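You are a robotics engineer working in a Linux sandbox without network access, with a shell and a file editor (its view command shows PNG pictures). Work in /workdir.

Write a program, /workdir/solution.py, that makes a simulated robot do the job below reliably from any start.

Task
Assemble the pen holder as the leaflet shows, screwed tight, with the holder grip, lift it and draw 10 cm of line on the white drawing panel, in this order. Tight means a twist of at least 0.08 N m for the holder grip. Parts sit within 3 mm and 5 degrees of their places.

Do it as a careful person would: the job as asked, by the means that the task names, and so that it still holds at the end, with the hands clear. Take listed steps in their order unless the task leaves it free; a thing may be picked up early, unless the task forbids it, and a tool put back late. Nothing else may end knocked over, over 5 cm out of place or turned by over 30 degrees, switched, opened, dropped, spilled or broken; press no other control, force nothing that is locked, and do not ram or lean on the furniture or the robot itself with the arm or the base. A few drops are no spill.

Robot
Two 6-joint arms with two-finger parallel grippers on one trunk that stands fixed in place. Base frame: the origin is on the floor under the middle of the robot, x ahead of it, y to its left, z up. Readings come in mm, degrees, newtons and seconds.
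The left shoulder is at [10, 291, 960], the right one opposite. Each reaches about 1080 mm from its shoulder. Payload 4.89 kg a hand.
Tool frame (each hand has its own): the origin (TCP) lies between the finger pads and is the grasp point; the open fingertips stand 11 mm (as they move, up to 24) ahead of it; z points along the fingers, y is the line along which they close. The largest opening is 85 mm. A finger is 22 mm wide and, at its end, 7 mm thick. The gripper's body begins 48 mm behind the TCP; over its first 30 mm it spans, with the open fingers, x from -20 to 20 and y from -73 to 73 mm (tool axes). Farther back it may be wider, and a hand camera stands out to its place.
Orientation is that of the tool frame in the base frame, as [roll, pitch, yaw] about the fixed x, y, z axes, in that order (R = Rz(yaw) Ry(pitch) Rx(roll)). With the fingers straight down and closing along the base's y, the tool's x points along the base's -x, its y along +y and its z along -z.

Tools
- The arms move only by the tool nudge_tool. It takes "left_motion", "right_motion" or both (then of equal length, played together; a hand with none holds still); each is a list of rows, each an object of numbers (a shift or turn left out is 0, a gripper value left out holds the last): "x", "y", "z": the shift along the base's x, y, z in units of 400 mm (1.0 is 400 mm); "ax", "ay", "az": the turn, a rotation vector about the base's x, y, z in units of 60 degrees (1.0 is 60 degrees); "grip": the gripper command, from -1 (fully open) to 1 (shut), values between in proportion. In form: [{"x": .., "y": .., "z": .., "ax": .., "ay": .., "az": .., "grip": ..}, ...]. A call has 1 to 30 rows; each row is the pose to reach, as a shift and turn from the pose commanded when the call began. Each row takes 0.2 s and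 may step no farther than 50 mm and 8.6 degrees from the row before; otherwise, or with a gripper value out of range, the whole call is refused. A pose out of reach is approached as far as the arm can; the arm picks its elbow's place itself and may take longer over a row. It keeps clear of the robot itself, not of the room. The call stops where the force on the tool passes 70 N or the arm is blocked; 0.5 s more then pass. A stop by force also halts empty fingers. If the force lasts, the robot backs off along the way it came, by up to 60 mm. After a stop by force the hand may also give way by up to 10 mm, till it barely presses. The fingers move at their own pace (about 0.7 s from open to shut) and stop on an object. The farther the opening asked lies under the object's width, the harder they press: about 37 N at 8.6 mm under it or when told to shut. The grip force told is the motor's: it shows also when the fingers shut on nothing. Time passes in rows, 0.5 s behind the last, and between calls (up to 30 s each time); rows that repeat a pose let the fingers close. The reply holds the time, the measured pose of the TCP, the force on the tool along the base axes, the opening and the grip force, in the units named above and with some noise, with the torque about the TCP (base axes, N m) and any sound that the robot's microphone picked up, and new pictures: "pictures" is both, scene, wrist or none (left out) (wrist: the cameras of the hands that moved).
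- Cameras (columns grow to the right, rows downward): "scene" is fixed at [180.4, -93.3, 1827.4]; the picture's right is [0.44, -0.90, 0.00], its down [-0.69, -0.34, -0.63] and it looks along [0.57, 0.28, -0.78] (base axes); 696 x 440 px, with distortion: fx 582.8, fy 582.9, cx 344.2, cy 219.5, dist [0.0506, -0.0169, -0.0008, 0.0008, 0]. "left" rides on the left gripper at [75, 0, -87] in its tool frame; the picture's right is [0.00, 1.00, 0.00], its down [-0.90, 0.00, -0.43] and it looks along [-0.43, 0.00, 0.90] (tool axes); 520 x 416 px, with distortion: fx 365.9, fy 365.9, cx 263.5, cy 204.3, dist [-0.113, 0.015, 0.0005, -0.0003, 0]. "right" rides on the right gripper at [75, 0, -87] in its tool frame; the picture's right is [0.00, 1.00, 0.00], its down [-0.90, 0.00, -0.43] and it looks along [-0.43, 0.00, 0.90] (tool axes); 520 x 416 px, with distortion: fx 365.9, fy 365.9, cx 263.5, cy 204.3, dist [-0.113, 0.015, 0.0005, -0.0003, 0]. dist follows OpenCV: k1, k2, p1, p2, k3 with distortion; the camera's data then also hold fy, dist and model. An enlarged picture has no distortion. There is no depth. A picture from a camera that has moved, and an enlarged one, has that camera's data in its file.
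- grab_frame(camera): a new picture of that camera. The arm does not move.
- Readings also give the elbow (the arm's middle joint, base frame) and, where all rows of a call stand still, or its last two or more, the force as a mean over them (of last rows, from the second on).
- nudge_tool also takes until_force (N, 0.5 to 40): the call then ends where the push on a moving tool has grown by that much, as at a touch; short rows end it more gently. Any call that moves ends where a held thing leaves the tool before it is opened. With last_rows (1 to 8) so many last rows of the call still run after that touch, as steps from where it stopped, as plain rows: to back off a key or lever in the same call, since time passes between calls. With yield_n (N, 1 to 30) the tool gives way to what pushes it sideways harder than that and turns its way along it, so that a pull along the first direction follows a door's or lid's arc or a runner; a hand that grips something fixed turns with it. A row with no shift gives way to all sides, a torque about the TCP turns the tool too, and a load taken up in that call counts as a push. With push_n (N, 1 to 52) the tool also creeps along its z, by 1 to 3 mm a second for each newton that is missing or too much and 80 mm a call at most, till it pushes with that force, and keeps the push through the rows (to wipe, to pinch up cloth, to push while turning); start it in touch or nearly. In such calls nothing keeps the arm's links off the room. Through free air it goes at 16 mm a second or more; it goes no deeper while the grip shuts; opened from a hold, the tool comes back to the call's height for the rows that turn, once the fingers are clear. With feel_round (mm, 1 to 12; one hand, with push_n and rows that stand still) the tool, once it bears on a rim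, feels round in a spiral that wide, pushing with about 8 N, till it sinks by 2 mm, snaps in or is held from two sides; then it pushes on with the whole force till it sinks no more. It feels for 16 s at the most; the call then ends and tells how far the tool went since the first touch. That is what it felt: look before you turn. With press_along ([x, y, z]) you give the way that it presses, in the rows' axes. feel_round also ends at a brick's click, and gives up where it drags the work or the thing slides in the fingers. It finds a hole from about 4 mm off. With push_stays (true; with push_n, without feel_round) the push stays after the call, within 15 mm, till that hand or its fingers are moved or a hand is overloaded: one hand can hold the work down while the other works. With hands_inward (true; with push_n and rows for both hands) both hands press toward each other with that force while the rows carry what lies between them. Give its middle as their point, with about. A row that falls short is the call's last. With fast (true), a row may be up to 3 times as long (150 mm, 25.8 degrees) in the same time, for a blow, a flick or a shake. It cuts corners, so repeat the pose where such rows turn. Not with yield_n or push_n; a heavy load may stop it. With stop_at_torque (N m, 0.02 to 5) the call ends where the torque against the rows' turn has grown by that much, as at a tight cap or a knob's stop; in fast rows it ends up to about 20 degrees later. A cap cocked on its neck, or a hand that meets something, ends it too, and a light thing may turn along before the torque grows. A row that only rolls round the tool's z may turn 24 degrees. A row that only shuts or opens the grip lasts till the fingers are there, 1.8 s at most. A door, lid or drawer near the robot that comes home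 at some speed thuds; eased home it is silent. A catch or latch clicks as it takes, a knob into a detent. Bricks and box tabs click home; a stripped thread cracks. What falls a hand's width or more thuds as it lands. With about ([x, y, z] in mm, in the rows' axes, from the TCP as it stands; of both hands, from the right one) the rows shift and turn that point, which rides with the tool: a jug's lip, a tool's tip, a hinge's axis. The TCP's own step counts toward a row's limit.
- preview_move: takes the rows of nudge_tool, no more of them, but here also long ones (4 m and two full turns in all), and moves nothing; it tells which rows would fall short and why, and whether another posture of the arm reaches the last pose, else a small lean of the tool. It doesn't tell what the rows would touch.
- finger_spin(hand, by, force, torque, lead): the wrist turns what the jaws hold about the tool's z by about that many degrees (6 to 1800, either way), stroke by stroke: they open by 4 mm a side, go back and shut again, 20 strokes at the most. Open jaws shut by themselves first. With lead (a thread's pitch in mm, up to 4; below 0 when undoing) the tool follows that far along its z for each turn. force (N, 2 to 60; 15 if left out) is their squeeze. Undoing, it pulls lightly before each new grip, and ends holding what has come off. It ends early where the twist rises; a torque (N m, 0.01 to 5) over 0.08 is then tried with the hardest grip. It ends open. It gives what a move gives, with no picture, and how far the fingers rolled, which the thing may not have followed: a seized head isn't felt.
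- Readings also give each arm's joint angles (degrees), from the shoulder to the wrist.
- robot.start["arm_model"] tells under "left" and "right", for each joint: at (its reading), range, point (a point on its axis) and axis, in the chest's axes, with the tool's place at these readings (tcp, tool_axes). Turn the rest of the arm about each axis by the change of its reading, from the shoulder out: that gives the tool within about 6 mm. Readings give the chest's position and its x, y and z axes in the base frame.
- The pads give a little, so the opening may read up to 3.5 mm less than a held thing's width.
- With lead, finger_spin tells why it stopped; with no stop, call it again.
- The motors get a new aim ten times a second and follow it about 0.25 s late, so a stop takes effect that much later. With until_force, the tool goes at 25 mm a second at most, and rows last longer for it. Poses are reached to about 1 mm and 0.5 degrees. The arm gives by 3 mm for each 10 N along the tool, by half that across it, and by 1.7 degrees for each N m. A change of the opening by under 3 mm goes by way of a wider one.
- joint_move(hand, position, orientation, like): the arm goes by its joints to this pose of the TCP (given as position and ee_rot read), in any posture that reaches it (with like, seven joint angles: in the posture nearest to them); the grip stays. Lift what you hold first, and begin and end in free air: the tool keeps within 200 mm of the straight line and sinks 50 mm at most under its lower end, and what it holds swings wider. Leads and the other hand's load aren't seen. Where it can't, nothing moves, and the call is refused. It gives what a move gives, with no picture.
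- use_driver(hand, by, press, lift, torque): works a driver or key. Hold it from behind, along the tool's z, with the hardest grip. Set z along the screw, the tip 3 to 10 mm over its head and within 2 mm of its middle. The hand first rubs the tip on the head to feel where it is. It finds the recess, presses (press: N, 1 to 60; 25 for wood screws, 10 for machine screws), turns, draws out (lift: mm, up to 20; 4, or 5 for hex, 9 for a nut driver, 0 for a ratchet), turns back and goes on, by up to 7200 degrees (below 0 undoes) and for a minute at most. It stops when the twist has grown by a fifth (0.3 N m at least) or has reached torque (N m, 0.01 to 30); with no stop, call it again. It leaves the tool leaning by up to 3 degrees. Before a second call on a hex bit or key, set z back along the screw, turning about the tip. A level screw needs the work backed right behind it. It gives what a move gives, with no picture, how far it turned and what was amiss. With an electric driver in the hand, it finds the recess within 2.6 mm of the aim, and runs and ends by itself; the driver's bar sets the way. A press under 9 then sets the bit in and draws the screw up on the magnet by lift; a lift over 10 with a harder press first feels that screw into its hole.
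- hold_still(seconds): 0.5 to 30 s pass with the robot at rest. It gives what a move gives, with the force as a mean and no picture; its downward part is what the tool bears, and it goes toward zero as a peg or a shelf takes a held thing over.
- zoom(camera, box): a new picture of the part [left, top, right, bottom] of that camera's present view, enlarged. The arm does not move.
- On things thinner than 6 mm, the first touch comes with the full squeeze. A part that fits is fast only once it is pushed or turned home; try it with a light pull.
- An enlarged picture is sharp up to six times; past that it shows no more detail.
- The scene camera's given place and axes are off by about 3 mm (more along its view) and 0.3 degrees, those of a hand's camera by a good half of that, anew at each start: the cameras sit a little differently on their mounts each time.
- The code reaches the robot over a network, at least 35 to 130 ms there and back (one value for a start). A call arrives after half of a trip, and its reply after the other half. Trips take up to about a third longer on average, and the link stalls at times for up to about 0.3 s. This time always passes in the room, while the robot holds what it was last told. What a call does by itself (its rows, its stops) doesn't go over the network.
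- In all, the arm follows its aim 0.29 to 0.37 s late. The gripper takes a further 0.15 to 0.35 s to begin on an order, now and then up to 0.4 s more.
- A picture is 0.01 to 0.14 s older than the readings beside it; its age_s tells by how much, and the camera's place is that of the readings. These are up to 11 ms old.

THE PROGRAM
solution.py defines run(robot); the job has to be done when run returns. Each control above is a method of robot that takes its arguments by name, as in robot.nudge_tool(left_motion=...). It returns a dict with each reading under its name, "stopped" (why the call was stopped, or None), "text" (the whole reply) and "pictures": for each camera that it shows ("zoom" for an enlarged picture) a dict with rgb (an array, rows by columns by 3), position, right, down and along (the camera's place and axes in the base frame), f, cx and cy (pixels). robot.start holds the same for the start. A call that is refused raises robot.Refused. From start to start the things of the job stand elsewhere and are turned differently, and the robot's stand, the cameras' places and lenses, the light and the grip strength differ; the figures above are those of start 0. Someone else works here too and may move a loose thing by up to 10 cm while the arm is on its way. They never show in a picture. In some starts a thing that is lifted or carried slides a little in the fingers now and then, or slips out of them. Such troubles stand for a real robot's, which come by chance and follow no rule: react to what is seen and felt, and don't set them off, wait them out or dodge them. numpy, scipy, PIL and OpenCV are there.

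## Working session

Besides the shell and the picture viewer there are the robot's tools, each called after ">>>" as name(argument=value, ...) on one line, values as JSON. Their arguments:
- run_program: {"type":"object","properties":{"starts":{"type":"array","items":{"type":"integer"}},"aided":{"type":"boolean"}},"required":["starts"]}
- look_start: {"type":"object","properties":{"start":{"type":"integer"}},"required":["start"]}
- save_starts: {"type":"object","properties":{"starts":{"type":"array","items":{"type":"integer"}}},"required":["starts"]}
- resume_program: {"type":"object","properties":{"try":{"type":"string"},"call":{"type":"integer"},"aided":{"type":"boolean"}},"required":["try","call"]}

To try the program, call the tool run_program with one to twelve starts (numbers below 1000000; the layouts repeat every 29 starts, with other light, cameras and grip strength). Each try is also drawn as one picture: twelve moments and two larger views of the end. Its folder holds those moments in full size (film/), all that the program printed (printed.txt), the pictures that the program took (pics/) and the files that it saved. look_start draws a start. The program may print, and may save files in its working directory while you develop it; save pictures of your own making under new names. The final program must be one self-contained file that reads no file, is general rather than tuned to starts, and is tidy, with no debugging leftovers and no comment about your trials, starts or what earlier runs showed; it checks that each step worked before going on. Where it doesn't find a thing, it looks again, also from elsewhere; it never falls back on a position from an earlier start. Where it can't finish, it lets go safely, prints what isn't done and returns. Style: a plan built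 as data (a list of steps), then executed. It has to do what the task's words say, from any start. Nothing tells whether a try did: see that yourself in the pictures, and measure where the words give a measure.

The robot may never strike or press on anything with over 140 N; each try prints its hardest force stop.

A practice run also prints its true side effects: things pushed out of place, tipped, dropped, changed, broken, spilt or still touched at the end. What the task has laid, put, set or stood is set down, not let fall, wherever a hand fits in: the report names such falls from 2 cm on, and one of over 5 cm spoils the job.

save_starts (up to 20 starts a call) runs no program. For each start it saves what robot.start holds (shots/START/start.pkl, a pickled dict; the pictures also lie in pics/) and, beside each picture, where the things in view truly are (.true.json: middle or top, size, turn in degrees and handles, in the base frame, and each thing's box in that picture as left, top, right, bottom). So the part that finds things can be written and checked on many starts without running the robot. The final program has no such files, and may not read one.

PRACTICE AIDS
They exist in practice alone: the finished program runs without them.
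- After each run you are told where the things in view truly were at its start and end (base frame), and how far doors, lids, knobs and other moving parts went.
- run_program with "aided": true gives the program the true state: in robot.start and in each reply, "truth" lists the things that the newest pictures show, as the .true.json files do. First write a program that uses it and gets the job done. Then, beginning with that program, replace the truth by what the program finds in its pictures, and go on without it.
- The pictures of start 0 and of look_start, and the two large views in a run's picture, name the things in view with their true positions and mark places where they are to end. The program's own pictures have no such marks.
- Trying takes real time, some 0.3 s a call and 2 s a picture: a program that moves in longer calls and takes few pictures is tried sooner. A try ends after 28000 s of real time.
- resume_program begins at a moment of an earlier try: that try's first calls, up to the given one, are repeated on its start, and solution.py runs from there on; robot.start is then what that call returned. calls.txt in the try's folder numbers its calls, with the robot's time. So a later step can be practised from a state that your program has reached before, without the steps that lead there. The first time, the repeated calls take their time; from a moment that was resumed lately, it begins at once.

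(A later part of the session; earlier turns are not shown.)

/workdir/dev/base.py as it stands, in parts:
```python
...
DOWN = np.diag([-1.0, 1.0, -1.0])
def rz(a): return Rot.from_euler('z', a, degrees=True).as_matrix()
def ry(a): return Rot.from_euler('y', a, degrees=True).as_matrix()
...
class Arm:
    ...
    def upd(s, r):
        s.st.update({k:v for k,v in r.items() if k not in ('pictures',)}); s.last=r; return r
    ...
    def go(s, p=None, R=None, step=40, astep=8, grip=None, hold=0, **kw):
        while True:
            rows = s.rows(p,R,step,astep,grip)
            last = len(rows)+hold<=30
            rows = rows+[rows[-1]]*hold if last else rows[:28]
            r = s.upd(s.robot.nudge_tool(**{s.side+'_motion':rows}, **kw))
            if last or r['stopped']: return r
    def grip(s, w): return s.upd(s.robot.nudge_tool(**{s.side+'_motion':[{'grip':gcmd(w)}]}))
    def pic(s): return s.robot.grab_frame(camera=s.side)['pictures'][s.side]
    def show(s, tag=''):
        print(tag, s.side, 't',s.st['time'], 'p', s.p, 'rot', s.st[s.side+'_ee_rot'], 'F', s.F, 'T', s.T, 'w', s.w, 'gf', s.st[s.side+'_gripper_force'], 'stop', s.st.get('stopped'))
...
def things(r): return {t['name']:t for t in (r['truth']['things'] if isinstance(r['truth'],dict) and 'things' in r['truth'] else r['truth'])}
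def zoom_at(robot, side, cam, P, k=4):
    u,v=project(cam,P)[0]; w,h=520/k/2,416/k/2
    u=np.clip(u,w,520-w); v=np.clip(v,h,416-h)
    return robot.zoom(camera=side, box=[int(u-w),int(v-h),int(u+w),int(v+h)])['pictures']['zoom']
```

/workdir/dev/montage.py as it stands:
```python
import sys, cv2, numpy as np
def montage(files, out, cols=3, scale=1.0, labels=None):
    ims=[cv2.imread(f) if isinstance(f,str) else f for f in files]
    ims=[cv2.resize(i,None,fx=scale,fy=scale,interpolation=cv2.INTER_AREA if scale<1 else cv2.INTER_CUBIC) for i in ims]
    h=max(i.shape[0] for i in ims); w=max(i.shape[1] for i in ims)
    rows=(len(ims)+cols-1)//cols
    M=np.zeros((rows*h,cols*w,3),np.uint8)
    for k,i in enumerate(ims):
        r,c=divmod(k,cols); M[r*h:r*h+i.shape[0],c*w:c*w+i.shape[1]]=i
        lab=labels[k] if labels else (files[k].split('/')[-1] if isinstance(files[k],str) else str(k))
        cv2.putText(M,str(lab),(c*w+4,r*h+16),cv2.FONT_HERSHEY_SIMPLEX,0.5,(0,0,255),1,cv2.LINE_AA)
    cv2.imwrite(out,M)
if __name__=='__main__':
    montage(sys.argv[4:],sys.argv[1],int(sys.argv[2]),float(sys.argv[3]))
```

View /workdir/dev/m.png

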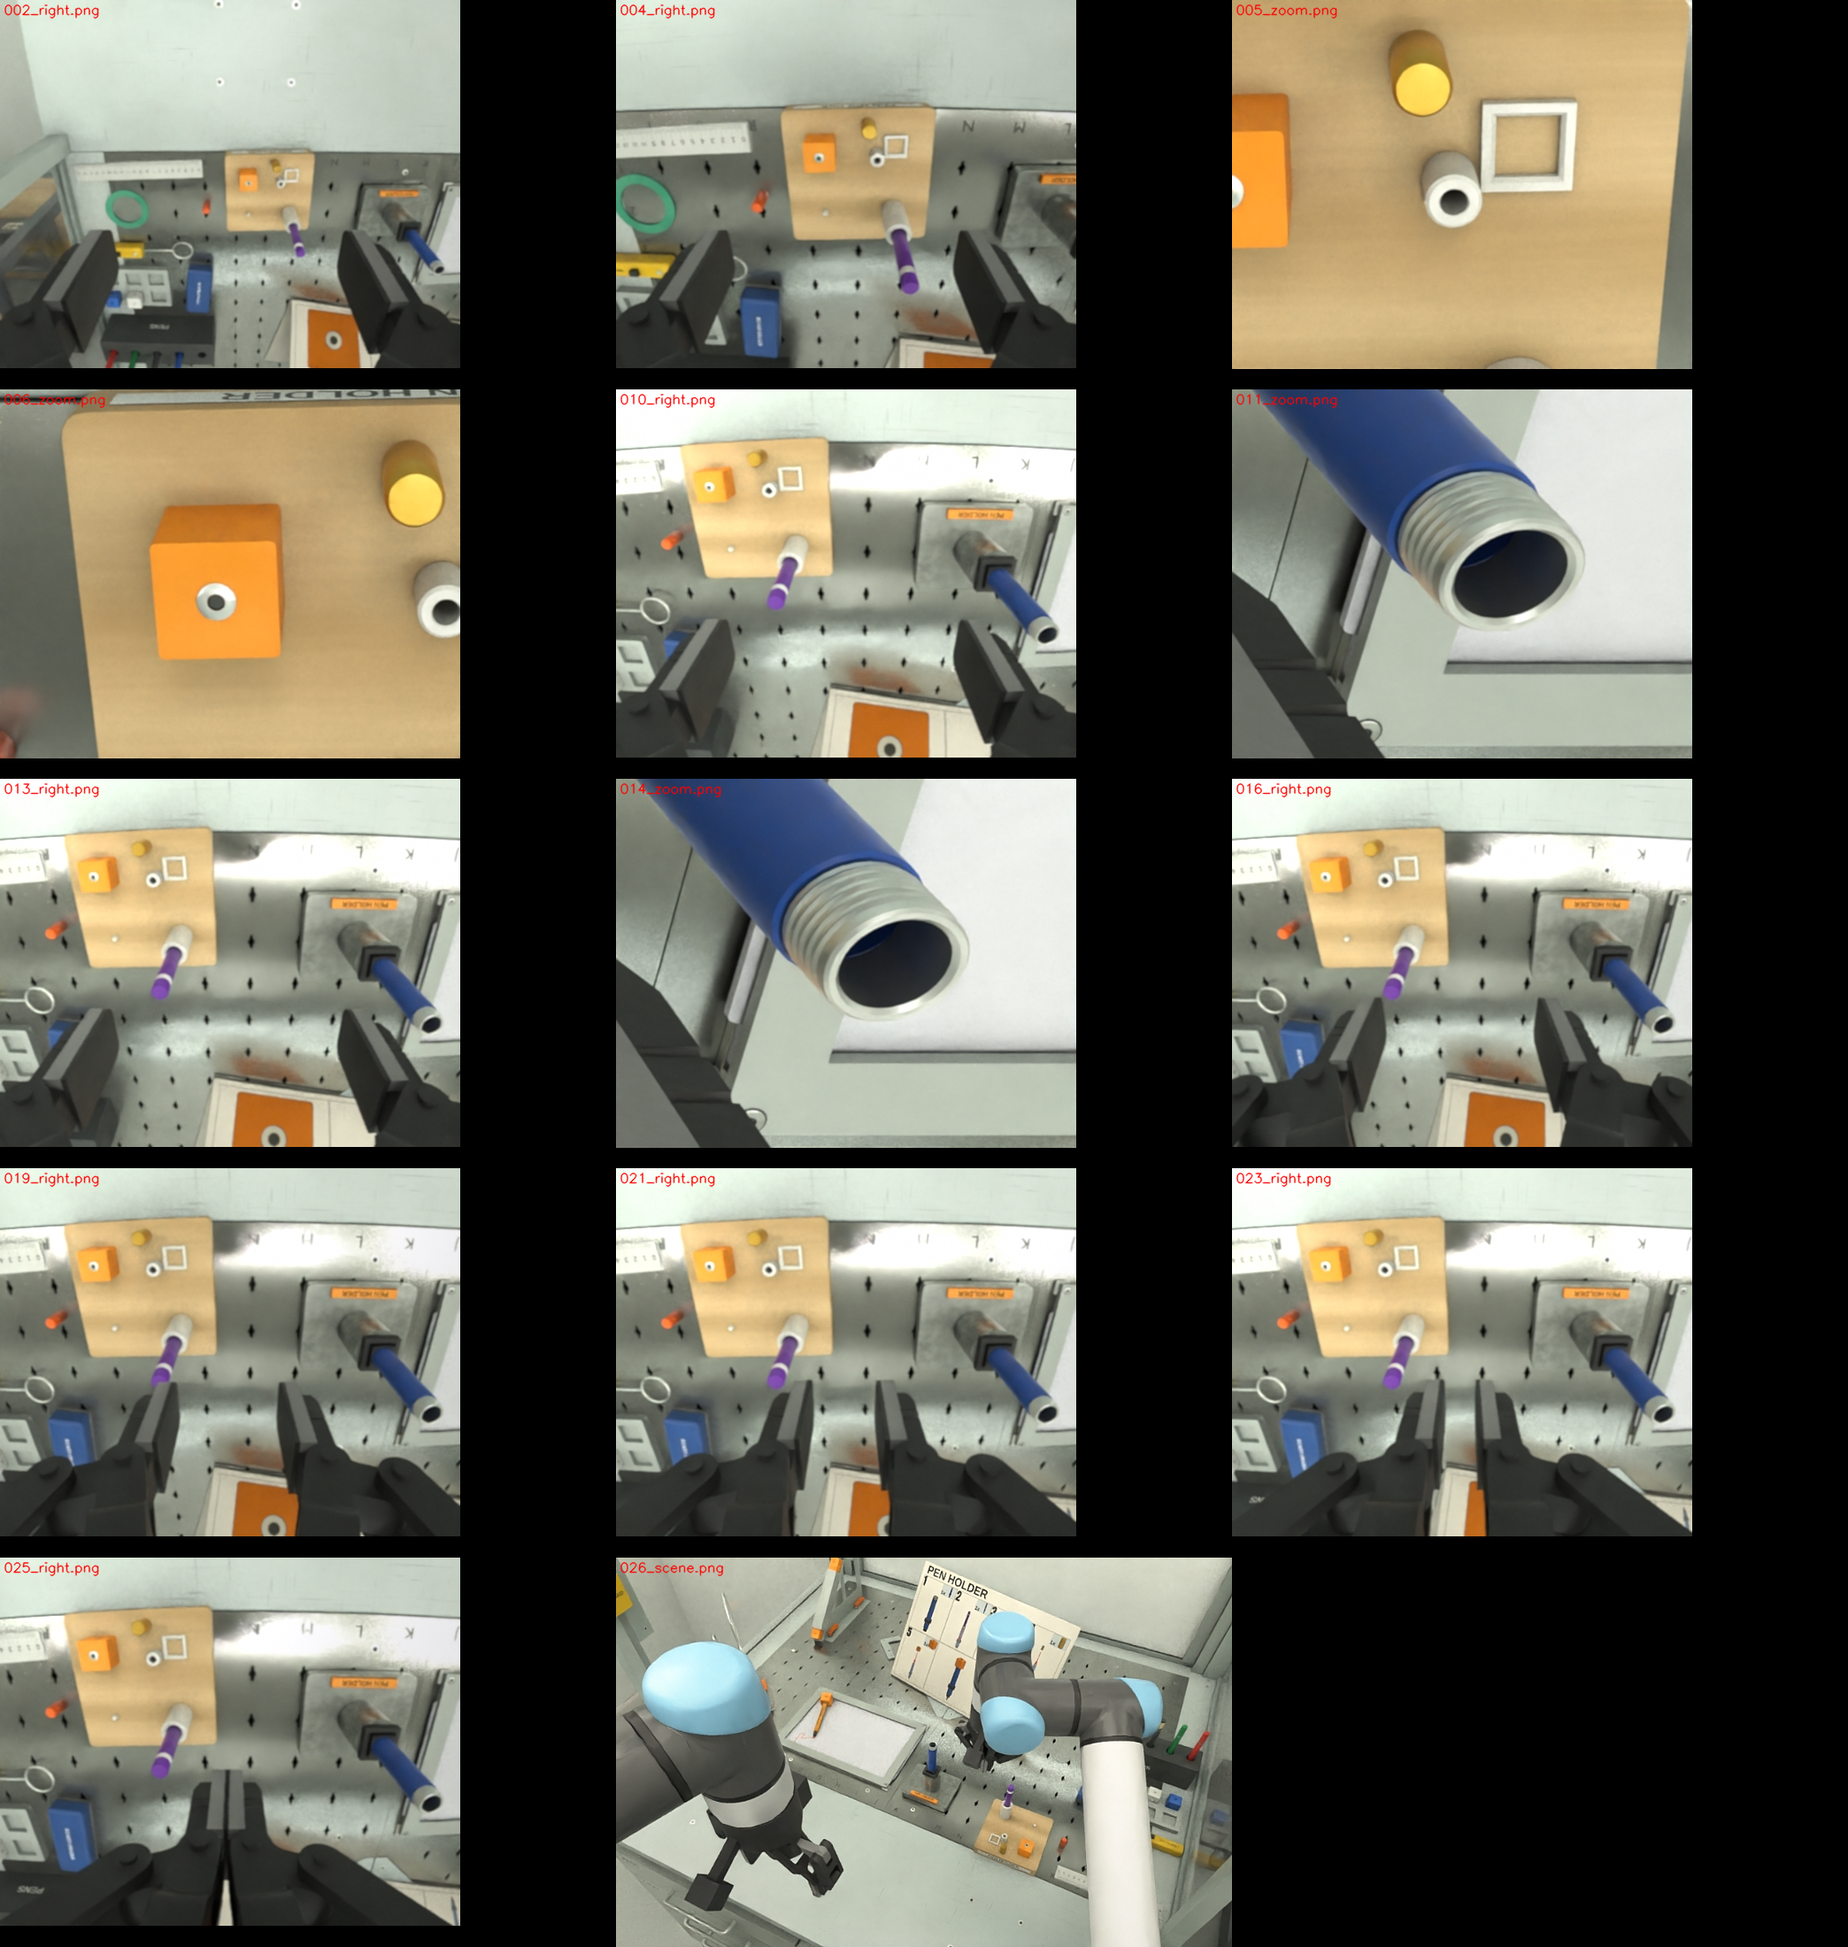

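View /workdir/runs/004_start0/film.png

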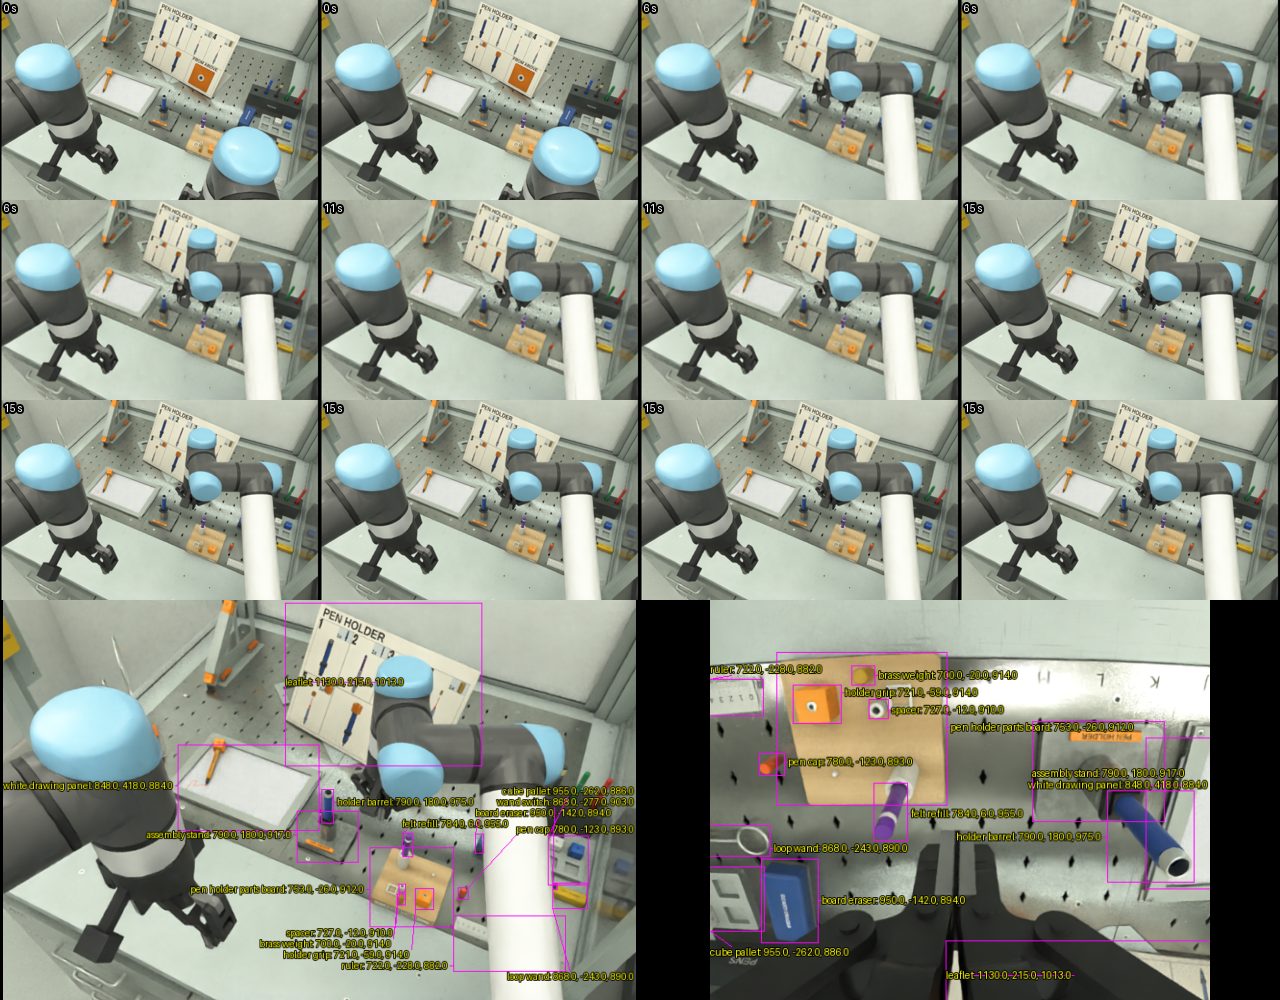

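```bash
cd /workdir
cat > dev/kin.py <<'E'
class Kin:
    """Closed-form inverse kinematics of one arm (elbow up, wrist outward)."""
    def __init__(s, start, side):
        m = start['arm_model'][side]
        s.m = m
        P = np.array(m['point']) + start['chest position']; A = np.array(m['axis'])
        s.P, s.A, s.at = P, A, np.array(m['at']); s.range = np.array(m['range'])
        s.tcp = np.array(m['tcp']) + start['chest position']; s.R0 = np.array(m['tool_axes']).T
        s.base = P[0]
        n = A[1]; flat = lambda v: v - (v@n)*n
        s.d4 = (P[5]-P[0])@n
        s.l1 = np.linalg.norm(flat(P[3]-P[1])); s.l2 = np.linalg.norm(flat(P[4]-P[3]))
        s.d5 = np.linalg.norm(flat(P[6]-P[5])[:2]); s.d6 = P[5][2]-s.tcp[2]
        s.sg = A[0][2]
    def fk(s, q):
        R = np.eye(3); t = np.zeros(3)
        for i in (0,1,3,4,5,6):
            Ri = Rot.from_rotvec(s.A[i]/np.linalg.norm(s.A[i])*np.radians(q[i]-s.at[i])).as_matrix()
            t = t + R@(s.P[i]-Ri@s.P[i]); R = R@Ri
        return R@s.tcp+t, R@s.R0
    def ik(s, p, R):
        z = R[:,2]; W = p - s.d6*z - s.base
        r = np.hypot(W[0],W[1])
        a = np.arctan2(W[1],W[0]) - np.arcsin(np.clip(s.d4/r,-1,1))
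        e = np.array([np.cos(a),np.sin(a),0]); n = np.array([-np.sin(a),np.cos(a),0])
        a5 = np.cross(z, n); a5 /= np.linalg.norm(a5)
        V = W - s.d5*a5; u, v = V@e, V[2]; d = np.hypot(u,v)
        slack = s.l1+s.l2-d
        c = np.clip((d*d-s.l1**2-s.l2**2)/(2*s.l1*s.l2),-1,1); el = np.arccos(c)
        sh = np.arctan2(u,v) - np.arctan2(s.l2*np.sin(el), s.l1+s.l2*np.cos(el))
        w1 = sh+el+np.arctan2(a5[2], a5@e)
        w2 = np.arccos(s.sg*(z@n))
        w3 = s.sg*np.arctan2(-R[:,1]@a5, -R[:,0]@a5)*-1
        return np.degrees([s.sg*a, sh, 0, el, w1, w2, w3]), slack
def lean(heading, tilt, cam_top=True):
    """fingers point toward heading, tilt from straight down"""
    return rz(heading) @ ry(-tilt) @ (rz(180) if cam_top else np.eye(3)) @ DOWN
E
cat > dev/t.py <<'E'
exec(open('dev/base.py').read()); exec(open('dev/kin.py').read())
import json
st=pickle.load(open('shots/0/start.pkl','rb'))
rng=np.random.default_rng(0)
for side in ('right','left'):
    K=Kin(st,side); print(K.d4,K.l1,K.l2,K.d5,K.d6)
    for i in range(3):
        q=K.at+rng.uniform(-30,30,7); q[2]=0
        p,R=K.fk(q); print(q, K.ik(p,R))
for i in range(1,6):
    s=pickle.load(open(f'shots/{i}/start.pkl','rb')); print(s['left_position'],s['left_ee_rot'],s['right_position'],s['right_ee_rot'],s['chest position'], s['pictures']['right']['f'], s['pictures']['left']['f'], s['pictures']['right']['rgb'].shape)
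E
python3 dev/t.py
```

```text
134.03846000000004 424.9872648677732 391.9592580868164 99.9644935699631 242.0999999999999
[ 33.89 -23.2    0.    53.65  92.07 114.77  32.07] (array([ 33.87, -23.2 ,   0.  ,  53.63,  92.06, 114.74,  32.06]), np.float64(87.69793938173586))
[ 39.44  -6.77   0.   101.61  43.43 111.44  -2.31] (array([ 39.44,  -6.77,   0.  , 101.6 ,  43.43, 111.44,  -2.32]), np.float64(299.9597727333893))
[ 39.45 -28.85   0.    85.15  61.25  85.36  -2.63] (array([ 39.44, -28.84,   0.  ,  85.13,  61.24,  85.36,  -2.64]), np.float64(214.84992858523958))
-133.99788999999998 424.99670190977207 391.9627115437047 99.99927102706125 242.10000000000014
[ -1.17  -2.16   0.    85.33  59.03 119.83  50.22] (array([ -1.17,  -2.16,   0.  ,  85.33,  59.02, 119.83,  50.22]), np.float64(215.78582713403387))
[ 32.5   -3.37   0.    71.75  44.12 103.29  22.89] (array([ 32.51,  -3.37,   0.  ,  71.73,  44.11, 103.29,  22.89]), np.float64(154.62747514440161))
[  9.98 -13.25   0.   104.45  57.48  94.29  10.68] (array([  9.99, -13.24,   0.  , 104.44,  57.47,  94.29,  10.69]), np.float64(315.7686852684045))
[374.9, 100.3, 1238.2] [180.0, 0.0, 180.0] [528.2, -392.0, 1241.5] [-179.9, 0.0, 180.0] [0.0, -0.0, 960.0] 365.9 365.9 (416, 520, 3)
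[376.7, 92.7, 1265.3] [180.0, 0.0, -180.0] [452.1, -331.3, 1236.6] [-180.0, 0.0, 180.0] [-0.1, -0.1, 960.1] 365.9 365.9 (416, 520, 3)
[355.3, 155.2, 1294.5] [-180.0, 0.0, -180.0] [356.6, -152.8, 1291.9] [179.8, 0.0, 180.0] [-0.1, 0.1, 960.0] 365.9 365.9 (416, 520, 3)
[386.3, 37.3, 1260.4] [-180.0, 0.0, -180.0] [538.8, -440.3, 1204.6] [180.0, 0.0, 180.0] [-0.2, 0.0, 960.0] 365.9 365.9 (416, 520, 3)
[367.7, 123.7, 1275.0] [-180.0, 0.0, 180.0] [451.2, -332.2, 1257.3] [-180.0, 0.0, 180.0] [0.2, 0.1, 959.8] 365.9 365.9 (416, 520, 3)
```

```bash
cd /workdir; cat > dev/t.py <<'E'
exec(open('dev/base.py').read()); exec(open('dev/kin.py').read())
import json
st=pickle.load(open('shots/0/start.pkl','rb'))
KR,KL=Kin(st,'right'),Kin(st,'left')
def head(K,p): d=np.array(p)-K.base; return np.degrees(np.arctan2(d[1],d[0]))
seen=set()
for i in range(29):
    t={x['name']:x for x in json.load(open(f'shots/{i}/pics/000_scene.true.json'))['things']}
    b=np.array(t['white drawing panel']['centre'])+[-58,-237.5,0]; b=np.round(b,-1)
    s=pickle.load(open(f'shots/{i}/start.pkl','rb'))
    out=f"{i:2d} b={b[:2]} L{np.round(s['left_position'])} R{np.round(s['right_position'])}"
    p=[b[0],b[1],1110]; h=head(KR,p)
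    q,sl=KR.ik(np.array(p),lean(h+10,35)); out+=f" R35 sl={sl:.0f} q6={q[6]:.0f}"
    p=np.array([b[0],b[1],1050])
    for K in (KR,KL):
        h=head(K,p); out+=' |'
        for tl in (0,20,35,45):
            out+=' %4.0f'%min(K.ik(p,lean(h+d,tl,False))[1] for d in (-45,0,45))
    print(out)
E
python3 dev/t.py
```

```text
 0 b=[790. 180.] L[ 353.  162. 1292.] R[ 368. -124. 1250.] R35 sl=45 q6=162 |  -82  -18   26   49 |   81  145  192  218
 1 b=[790. -20.] L[ 375.  100. 1238.] R[ 528. -392. 1242.] R35 sl=149 q6=161 |   22   87  133  157 |    4   68  114  138
 2 b=[740.  30.] L[ 377.   93. 1265.] R[ 452. -331. 1237.] R35 sl=165 q6=160 |   38  102  149  173 |   67  131  178  203
 3 b=[840.  80.] L[ 355.  155. 1294.] R[ 357. -153. 1292.] R35 sl=62 q6=162 |  -65   -1   43   67 |    6   70  115  139
 4 b=[740. -20.] L[ 386.   37. 1260.] R[ 539. -440. 1205.] R35 sl=189 q6=160 |   62  126  173  198 |   43  107  154  179
 5 b=[790.  30.] L[ 368.  124. 1275.] R[ 451. -332. 1257.] R35 sl=126 q6=161 |   -1   63  109  133 |   27   91  137  162
 6 b=[690.  30.] L[ 456.  130. 1212.] R[ 424. -214. 1280.] R35 sl=202 q6=160 |   76  140  187  212 |  106  170  217  244
 7 b=[690.  80.] L[ 438.  182. 1236.] R[ 348. -170. 1303.] R35 sl=175 q6=160 |   48  112  159  184 |  128  192  240  267
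 8 b=[790.  80.] L[ 372.  111. 1300.] R[ 404. -247. 1282.] R35 sl=101 q6=162 |  -26   38   83  107 |   47  112  158  183
 9 b=[740. 130.] L[ 351.  165. 1290.] R[ 446. -162. 1223.] R35 sl=111 q6=161 |  -17   47   93  117 |  107  171  219  245
10 b=[840. -20.] L[ 384.   58. 1248.] R[ 480. -364. 1224.] R35 sl=109 q6=161 |  -18   46   91  115 |  -36   28   73   97
11 b=[690.  30.] L[ 380.   76. 1260.] R[ 412. -235. 1261.] R35 sl=202 q6=160 |   76  140  187  212 |  106  170  217  244
12 b=[840. -20.] L[ 459.  118. 1183.] R[ 390. -269. 1282.] R35 sl=109 q6=161 |  -18   46   91  115 |  -36   28   73   97
13 b=[740. 130.] L[ 346.  176. 1299.] R[ 423. -214. 1254.] R35 sl=111 q6=161 |  -17   47   93  117 |  107  171  219  245
14 b=[790.  30.] L[ 450.  149. 1241.] R[ 389. -271. 1284.] R35 sl=126 q6=161 |   -1   63  109  133 |   27   91  137  162
15 b=[690. -20.] L[ 382.   67. 1233.] R[ 366. -301. 1304.] R35 sl=227 q6=159 |  101  165  212  239 |   81  145  192  218
16 b=[840. 130.] L[ 420.  220. 1247.] R[ 444. -166. 1246.] R35 sl=36 q6=162 |  -91  -27   17   40 |   23   87  133  157
17 b=[690. 130.] L[ 361.  142. 1298.] R[ 363. -138. 1285.] R35 sl=146 q6=161 |   19   83  129  153 |  148  212  260  288
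18 b=[740.  80.] L[ 370.  116. 1251.] R[ 356. -154. 1304.] R35 sl=139 q6=161 |   12   76  122  146 |   88  152  200  226
19 b=[790. -20.] L[ 375.  100. 1295.] R[ 474. -300. 1236.] R35 sl=149 q6=161 |   22   87  133  157 |    4   68  114  138
20 b=[790. 180.] L[ 363.  135. 1290.] R[ 454. -136. 1223.] R35 sl=45 q6=162 |  -82  -18   26   49 |   81  145  192  218
21 b=[740. 180.] L[ 439.  179. 1220.] R[ 349. -169. 1300.] R35 sl=81 q6=162 |  -47   17   62   86 |  124  188  235  262
22 b=[790.  30.] L[ 376.   94. 1230.] R[ 326. -210. 1307.] R35 sl=126 q6=161 |   -1   63  109  133 |   27   91  137  162
23 b=[790.  80.] L[ 430.  201. 1263.] R[ 487. -277. 1241.] R35 sl=101 q6=162 |  -26   38   83  107 |   47  112  158  183
24 b=[840. 130.] L[ 427.  206. 1273.] R[ 344. -180. 1295.] R35 sl=36 q6=162 |  -91  -27   17   40 |   23   87  133  157
25 b=[790.  80.] L[ 371.  114. 1257.] R[ 354. -158. 1273.] R35 sl=101 q6=162 |  -26   38   83  107 |   47  112  158  183
26 b=[790. 130.] L[ 520.  209. 1206.] R[ 354. -158. 1298.] R35 sl=74 q6=162 |  -53   11   55   79 |   66  130  177  202
27 b=[740. 130.] L[ 441.  174. 1233.] R[ 446. -161. 1204.] R35 sl=111 q6=161 |  -17   47   93  117 |  107  171  219  245
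28 b=[690. -20.] L[ 463.  104. 1207.] R[ 443. -344. 1275.] R35 sl=227 q6=159 |  101  165  212  239 |   81  145  192  218
```

```bash
cd /workdir; cat > dev/exp_common.py <<'E'
def head(K,p):
    d=np.array(p)-K.base; return np.degrees(np.arctan2(d[1],d[0]))
def goj(A,K,p,R,**kw):
    """go, interpolating the turn through joint space so that the wrist takes the right way round"""
    q0=np.array(A.st[A.side+'_joint angles']); q1,sl=K.ik(np.array(p,float),R)
    if abs(q1[6]-q0[6])>120:
        pm,Rm=K.fk((q0+q1)/2); A.go((A.p+np.array(p))/2,Rm,**kw)
    return A.go(p,R,**kw)
def fine(A,p,R,n=2,**kw):
    for i in range(n): r=A.go(p,R,hold=1,**kw)
    return r
def view_pose(target,heading,elev,dist):
    R=lean(heading,90-elev-25.5,False); al=R@np.array([-0.43,0,0.903])
    return np.array(target)-al*dist-R@np.array([75,0,-87.]),R
def tr(r,*names):
    T=things(r)
    for n in names:
        if n in T: print('   ',n,T[n]['centre'],'yaw',T[n]['yaw'],'tilt',T[n]['tilt'],T[n]['foot_top_z'])
E
cat dev/base.py dev/kin.py dev/exp_common.py > solution.py; cat >> solution.py <<'E'
def run(robot):
    st=dict(robot.start); T=things(st)
    A=Arm(robot,'right',st); L=Arm(robot,'left',st); KR,KL=Kin(st,'right'),Kin(st,'left')
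    b=np.round(np.array(T['white drawing panel']['centre'])+[-58,-237.5,0],-1); b[2]=1036
    hb=head(KR,b)+10
    p,R=view_pose(b+[0,0,5],hb-90,15,260); goj(L,KL,p+[0,0,100],R); L.go(p,R); L.show()
    cl=L.pic()
    Rb=lean(hb,35)
    for name,top,length,depth,zp in (('felt refill',1005,100,14,60),('spacer',918,16,6.5,60),('brass weight',926,24,9,60)):
        c=np.array(T[name]['centre']); g=np.array([c[0],c[1],top-depth]); R=lean(head(KR,c)+10,35)
        tcp=g-R[:,2]*23.5
        goj(A,KR,[tcp[0],tcp[1],1120],R,grip=26); A.go(tcp+[0,0,30],R); A.show('above'); c0=A.pic()
        fine(A,tcp,R); A.show('at')
        A.grip(0); A.show('gripped')
        r=A.go(tcp+[0,0,zp],R,step=20); A.show('lifted')
        gb=b+[0,0,length-depth+4]; tb=gb-Rb[:,2]*23.5
        A.go([tcp[0],tcp[1],tb[2]+10],R); A.go(tb+[0,0,10],Rb); r=fine(A,tb,Rb); A.show('over'); print('want',tb)
        c0=A.pic(); zoom_at(robot,'right',c0,gb,3)
        zoom_at(robot,'left',cl,b+[0,0,8],4)
        tr(robot.grab_frame(camera='left'),name,'holder barrel')
        r=A.go(b+[0,0,5]-Rb[:,2]*23.5,Rb,step=5,until_force=4); A.show('down'); print(r['text'][-300:])
        zoom_at(robot,'left',cl,b+[0,0,8],4)
        r=A.grip(22); print(r['text'][-200:]); A.go(A.p+[0,0,40]); tr(robot.grab_frame(camera='right'),name,'holder barrel')
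        zoom_at(robot,'left',cl,b+[0,0,8],4)
        A.go([A.p[0],A.p[1],1120])
E
```

```text
(no output)
```

>>> run_program(starts=[7], aided=true)

```text
start 7: the program ran to its end; ended at 66 s after 70 calls; force stops 0; side effects: none; picture: runs/005_start7/film.png
truly, at the start (base frame, mm): felt refill middle [801.0, -58.0, 955.0], turned -103.0 degrees; spacer middle [786.0, -121.0, 910.0], turned -103.0 degrees; brass weight middle [738.0, -44.0, 914.0], turned -103.0 degrees; holder grip middle [724.0, -106.0, 914.0], turned -103.0 degrees; white drawing panel middle [748.0, 318.0, 884.0], turned -90.0 degrees; holder barrel middle [690.0, 80.0, 975.0], turned -90.0 degrees; assembly stand middle [690.0, 80.0, 917.0], turned -90.0 degrees
truly, at the end (base frame, mm): brass weight middle [686.0, 78.0, 1043.0], turned -100.0 degrees; holder grip middle [724.0, -106.0, 914.0], turned -103.0 degrees; white drawing panel middle [748.0, 318.0, 884.0], turned -90.0 degrees; holder barrel middle [690.0, 80.0, 975.0], turned -90.0 degrees; assembly stand middle [690.0, 80.0, 917.0], turned -90.0 degrees; pen holder parts board middle [762.0, -82.0, 912.0], turned -103.0 degrees; drawing frame middle [750.0, 325.0, 883.0], turned -90.0 degrees; pen cap middle [680.0, -223.0, 893.0], turned -70.0 degrees; pen middle [759.0, 417.0, 894.0], turned 107.0 degrees; wavy front clamp lever middle [640.0, 515.0, 894.0], turned to -0.0 degrees (shut 0.0, open 90.0); leaflet middle [1067.0, 62.0, 1013.0], turned -108.0 degrees; board eraser middle [850.0, -242.0, 894.0], turned -6.0 degrees; wavy contour stand middle [669.0, 546.0, 1019.0], turned -135.0 degrees
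truly, parts that move: wavy front clamp lever turns from 0 (shut) to 90 (open) degrees: -0 at the start, -0 to -0 on the way, -0 at the end; wand switch slides from 0 (shut) to 8 (open) mm: 0 at the start, 0 to 0 on the way, 0 at the end
.9, -35.1, 48.6] F [ 0.3  0.1 -0.1] T [ 0.01  0.03 -0.02] w 11.0 gf 40.6 stop None
idth: 11.0
right_gripper_force: 40.6
right_joint angles: [24.3, 26.4, 0.0, 84.0, 143.1, 76.5, 159.8]
right_elbow: [227.2, -337.4, 1340.8]
right joints allow a turn about the tool's z of: [10.0, -330.0]
chest position: [-0.0, 0.0, 960.0]
chest axes: [[1.0, 0.0, 0.0], [0.0, 1.0, 0.0], [0.0, 0.0, 1.0]]

right_elbow: [230.2, -338.1, 1340.4]
right joints allow a turn about the tool's z of: [10.0, -330.0]
chest position: [-0.0, 0.0, 960.0]
chest axes: [[1.0, 0.0, 0.0], [0.0, 1.0, 0.0], [0.0, 0.0, 1.0]]
    spacer [690.0, 80.0, 1009.0] yaw -99.0 tilt 0 [1001.0, 1017.0]
    holder barrel [690.0, 80.0, 975.0] yaw -90.0 tilt 0 [914.0, 1036.0]
above right t 51.1 p [728.5 -51.7 968.3] rot [179.9, -35.2, 39.2] F [-0.7 -0.3 -0.9] T [-0.02  0.02  0.04] w 26.3 gf 0.1 stop None
at right t 53.4 p [727.9 -54.3 936.1] rot [-179.5, -35.1, 38.8] F [-0.3  1.  -0.9] T [-0.01  0.01  0.01] w 26.3 gf 0.0 stop None
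gripped right t 54.9 p [727.9 -54.3 936. ] rot [-179.5, -35.1, 38.8] F [0.5 0.1 0.4] T [-0.01  0.    0.02] w 11.8 gf 40.5 stop None
lifted right t 56.4 p [728.  -51.  996.7] rot [179.9, -35.1, 39.1] F [ 0.3  0.  -0.3] T [ 0.02 -0.01  0.01] w 11.8 gf 41.3 stop None
over right t 61.3 p [ 680.8   70.  1073.8] rot [179.7, -34.9, 48.4] F [-0.3  0.4  0.2] T [ 0.   -0.01 -0.01] w 11.8 gf 40.6 stop None
want [ 681.06   69.91 1074.25]
    brass weight [690.0, 81.0, 1052.0] yaw -94.0 tilt 0 [1040.0, 1064.0]
    holder barrel [690.0, 80.0, 975.0] yaw -90.0 tilt 0 [914.0, 1036.0]
down right t 62.8 p [ 682.5   70.1 1070. ] rot [-180.0, -34.9, 48.3] F [-0.3  0.2  1. ] T [ 0.03  0.01 -0.02] w 11.8 gf 41.0 stop stopped in row 3 (right hand): the force on the tool changed by as much as was asked; the commanded pose now lies on the row's line, as far along as the tool got
the tool's z of: [10.0, -330.0]
chest position: [-0.0, -0.1, 960.0]
chest axes: [[1.0, 0.0, 0.0], [0.0, 1.0, 0.0001], [0.0, -0.0001, 1.0]]
stopped in row 3 (right hand): the force on the tool changed by as much as was asked; the commanded pose now lies on the row's line, as far along as the tool got

right_elbow: [229.6, -337.4, 1342.7]
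right joints allow a turn about the tool's z of: [10.0, -330.0]
chest position: [-0.0, 0.0, 960.0]
chest axes: [[1.0, 0.0, 0.0], [0.0, 1.0, 0.0], [0.0, 0.0, 1.0]]
    brass weight [686.0, 78.0, 1043.0] yaw -100.0 tilt 30 [1028.0, 1058.0]
    holder barrel [690.0, 80.0, 975.0] yaw -90.0 tilt 0 [914.0, 1036.0]
```

```bash
cd /workdir; grep -v -e elbow -e chest -e 'joints allow' -e '^$' -e 'joint angles' runs/005_start7/printed.txt | cut -c1-170 | head -32; python3 dev/montage.py dev/m.png 5 0.7 $(ls runs/005_start7/pics/*.png | tail -n +4)
```

```text
 left t 3.7 p [ 588.8  172.5 1110.2] rot [-179.7, 49.6, 138.7] F [-0.4  0.   0.5] T [-0.04  0.01  0.  ] w 85.2 gf 0.1 stop None
above right t 10.4 p [ 789.6  -67.  1041.2] rot [179.9, -35.0, 35.8] F [-0.4 -0.3  0. ] T [ 0.01 -0.01 -0.01] w 25.2 gf 0.0 stop None
at right t 12.7 p [ 790.2  -65.9 1010. ] rot [179.9, -35.1, 35.8] F [-0.5  0.8 -1.1] T [-0.01  0.01  0.05] w 25.2 gf 0.1 stop None
gripped right t 14.6 p [ 790.2  -66.  1010. ] rot [179.9, -35.1, 35.8] F [ 0.9  0.1 -0.6] T [-0.03  0.02  0.  ] w 12.1 gf 41.1 stop None
lifted right t 16.1 p [ 790.6  -65.1 1070.5] rot [179.9, -35.0, 36.3] F [ 0.5 -0.5 -0.4] T [-0.04  0.02  0.  ] w 12.1 gf 40.4 stop None
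over right t 21.2 p [ 681.    70.3 1145.8] rot [179.7, -35.0, 48.8] F [ 0.  -0.2 -0.5] T [ 0.    0.02 -0.02] w 12.1 gf 41.4 stop None
want [ 681.06   69.91 1145.25]
    felt refill [689.0, 80.0, 1091.0] yaw -90.0 tilt 0 [1041.0, 1141.0]
    holder barrel [690.0, 80.0, 975.0] yaw -90.0 tilt 0 [914.0, 1036.0]
down right t 25.8 p [ 680.7   71.  1059.8] rot [179.7, -35.0, 48.9] F [-0.5  1.  -0.3] T [-0.01  0.02 -0.01] w 12.1 gf 40.8 stop None
idth: 12.1
right_gripper_force: 40.8
    felt refill [690.0, 80.0, 951.0] yaw -100.0 tilt 0 [901.0, 1001.0]
    holder barrel [690.0, 80.0, 975.0] yaw -90.0 tilt 0 [914.0, 1036.0]
above right t 33.1 p [ 776.2 -130.5  959.6] rot [179.9, -34.7, 32.5] F [0.  0.7 0.6] T [ 0.   -0.03  0.01] w 26.2 gf 0.0 stop None
at right t 35.3 p [ 774.5 -127.8  930.6] rot [179.9, -34.7, 32.5] F [0.4 0.8 0.3] T [ 0.02 -0.01  0.  ] w 26.2 gf 0.0 stop None
gripped right t 36.8 p [ 774.5 -127.8  930.8] rot [179.8, -34.8, 32.5] F [ 0.7 -1.2  0.3] T [-0.02 -0.01  0.01] w 11.9 gf 40.7 stop None
lifted right t 38.1 p [ 774.2 -128.9  992. ] rot [179.8, -34.7, 32.5] F [-0.5 -0.4 -0.3] T [0.   0.03 0.02] w 11.9 gf 40.9 stop None
over right t 43.5 p [ 680.7   70.3 1069.5] rot [179.9, -35.1, 48.6] F [ 1.   0.1 -0.1] T [0.02 0.02 0.01] w 11.0 gf 40.7 stop None
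want [ 681.06   69.91 1068.75]
    spacer [690.0, 80.0, 1048.0] yaw -110.0 tilt 2 [1040.0, 1057.0]
    holder barrel [690.0, 80.0, 975.0] yaw -90.0 tilt 0 [914.0, 1036.0]
down right t 44.9 p [ 681.3   69.8 1059.6] rot [179.9, -35.1, 48.6] F [ 0.3  0.1 -0.1] T [ 0.01  0.03 -0.02] w 11.0 gf 40.6 stop None
idth: 11.0
right_gripper_force: 40.6
    spacer [690.0, 80.0, 1009.0] yaw -99.0 tilt 0 [1001.0, 1017.0]
    holder barrel [690.0, 80.0, 975.0] yaw -90.0 tilt 0 [914.0, 1036.0]
above right t 51.1 p [728.5 -51.7 968.3] rot [179.9, -35.2, 39.2] F [-0.7 -0.3 -0.9] T [-0.02  0.02  0.04] w 26.3 gf 0.1 stop None
at right t 53.4 p [727.9 -54.3 936.1] rot [-179.5, -35.1, 38.8] F [-0.3  1.  -0.9] T [-0.01  0.01  0.01] w 26.3 gf 0.0 stop None
gripped right t 54.9 p [727.9 -54.3 936. ] rot [-179.5, -35.1, 38.8] F [0.5 0.1 0.4] T [-0.01  0.    0.02] w 11.8 gf 40.5 stop None
lifted right t 56.4 p [728.  -51.  996.7] rot [179.9, -35.1, 39.1] F [ 0.3  0.  -0.3] T [ 0.02 -0.01  0.01] w 11.8 gf 41.3 stop None
over right t 61.3 p [ 680.8   70.  1073.8] rot [179.7, -34.9, 48.4] F [-0.3  0.4  0.2] T [ 0.   -0.01 -0.01] w 11.8 gf 40.6 stop None
```

View /workdir/dev/m.png

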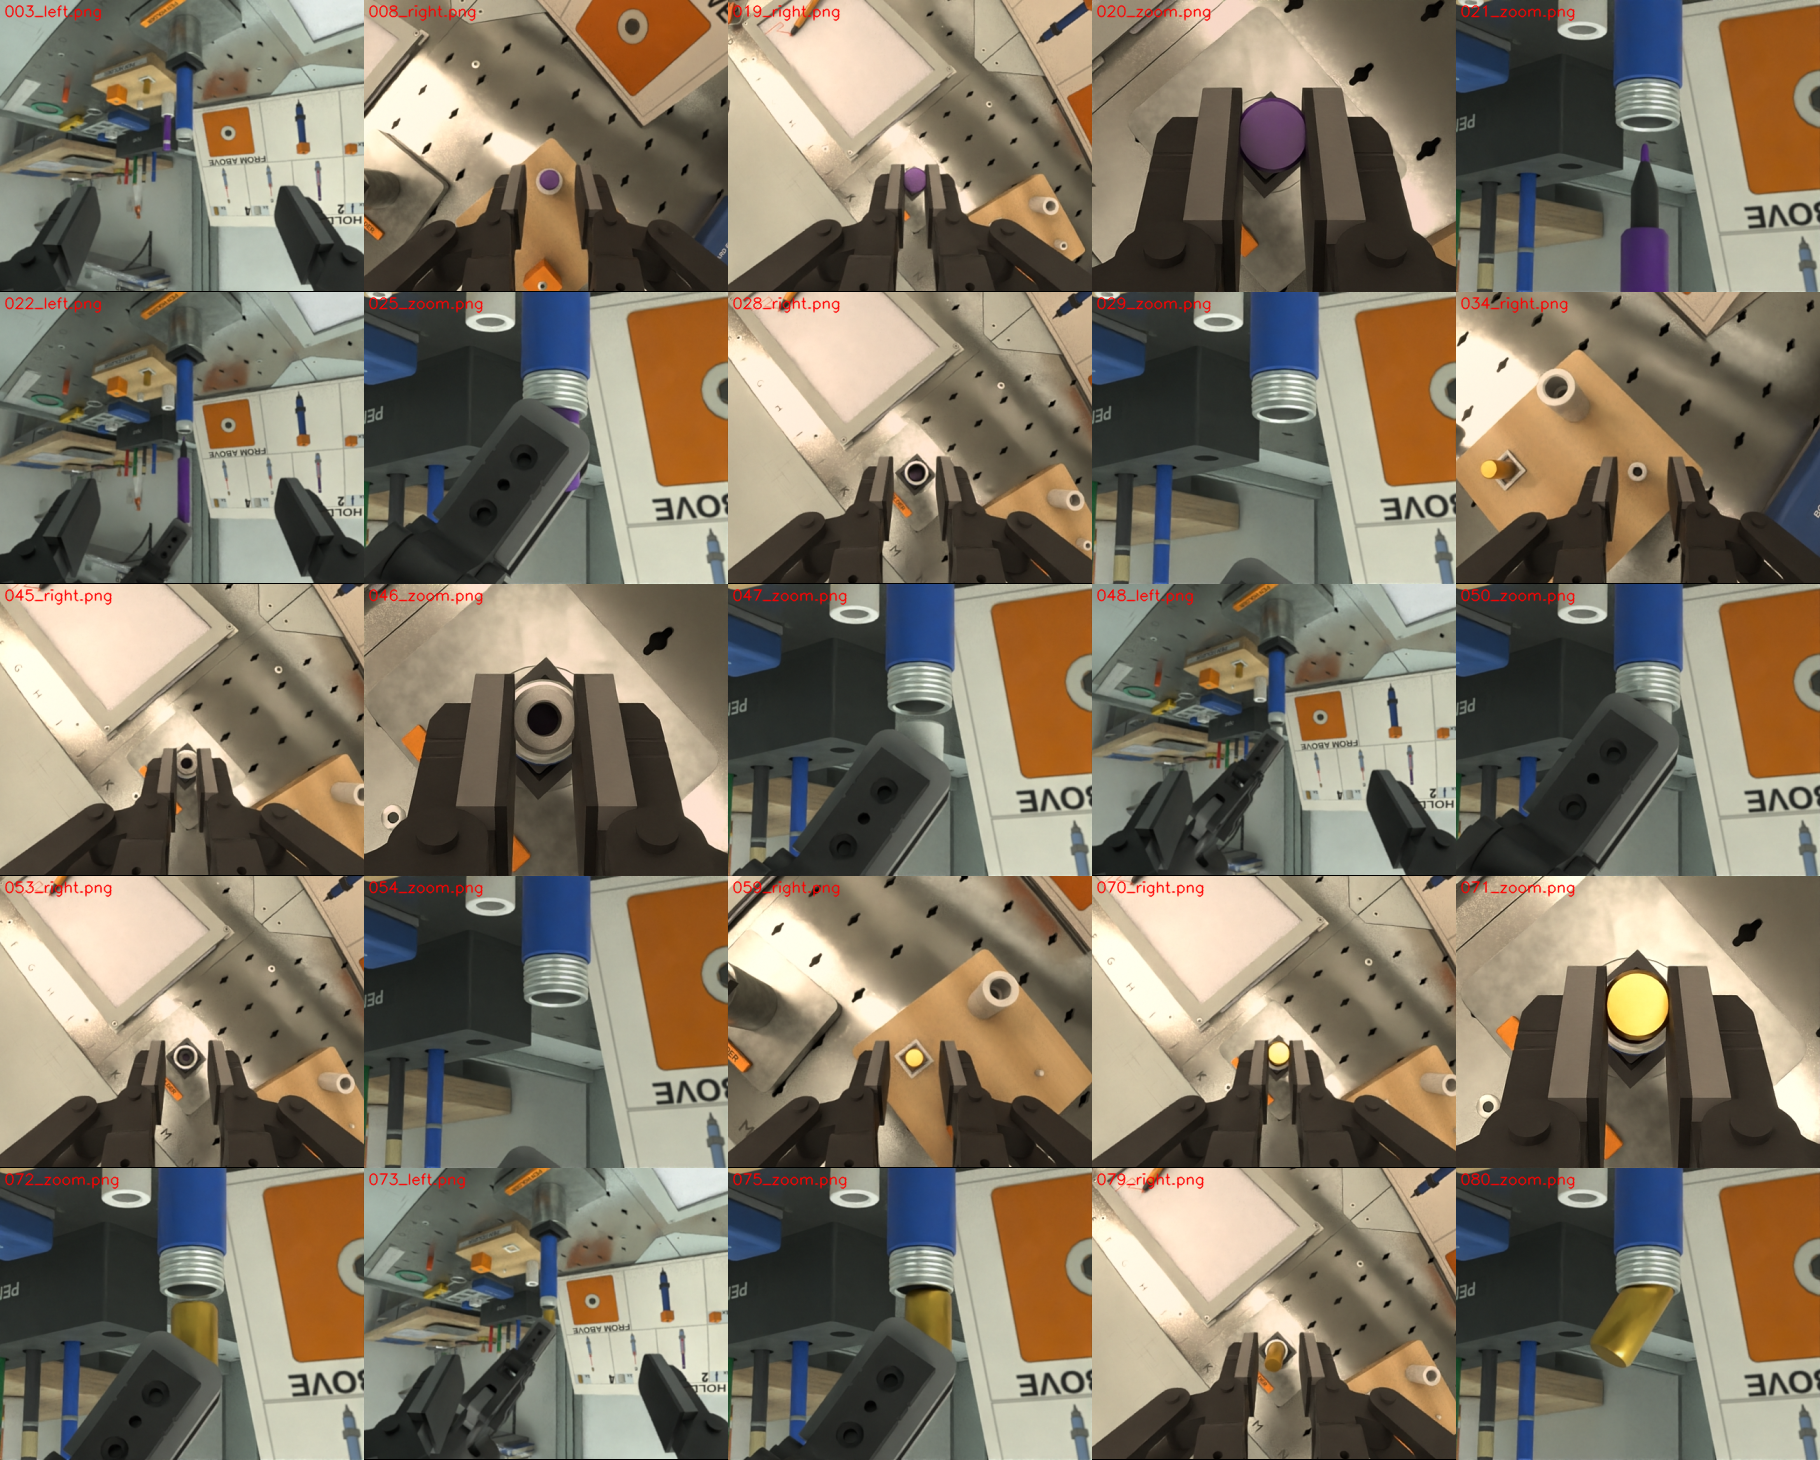

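```bash
cd /workdir; cat dev/base.py dev/kin.py dev/exp_common.py > solution.py; cat >> solution.py <<'E'
def run(robot):
    st=dict(robot.start); T=things(st)
    A=Arm(robot,'right',st); KR=Kin(st,'right')
    cmd=A.p.copy(); Rc=A.R.copy()
    def mv(d,n=1,hold=0,R=None,tag=''):
        nonlocal cmd,Rc
        d=np.array(d,float); rv=np.zeros(3) if R is None else np.degrees(Rot.from_matrix(R@Rc.T).as_rotvec())
        rows=[dict(zip(('x','y','z','ax','ay','az'),map(float,list(d*(i+1)/n/400)+list(rv*(i+1)/n/60)))) for i in range(n)]
        rows+=[rows[-1]]*hold
        p0=A.p
        A.upd(robot.nudge_tool(right_motion=rows)); cmd=cmd+d
        if R is not None: Rc=R
        print(tag,'d',d,'n',n,hold,'moved',A.p-p0,'err',A.p-cmd,'rerr',np.degrees(Rot.from_matrix(A.R@Rc.T).as_rotvec()),'t',st['time'])
    mv([100,50,-50],20,0,lean(-40,0,False))
    mv([100,50,-50],20,0,lean(-110,-10,False))
    mv(np.array([720,0,1120])-cmd,25,0,lean(40,35))
    mv([0,0,0],3); mv([0,0,0],10)
    mv([0,0,-30],1); mv([0,0,0],3); mv([0,0,0],10)
    mv([0,0,30],6); mv([0,0,0],3)
    mv([0,0,-30],6); mv([0,0,0],3)
    for d in ([0.5,0,0],)*4+([-0.5,0,0],)*5+([0,0.5,0],)*4+([0,-0.5,0],)*5+([0,0,0.5],)*3+([0,0,-0.5],)*4: mv(d,1,1)
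    for d in ([3,0,0],[-3,0,0],[0,3,0],[0,-3,0],[0,0,3],[0,0,-3],[0,0,-3],[0,0,-3],[0,0,-3]): mv(d,1,1)
E
```

```text
(no output)
```

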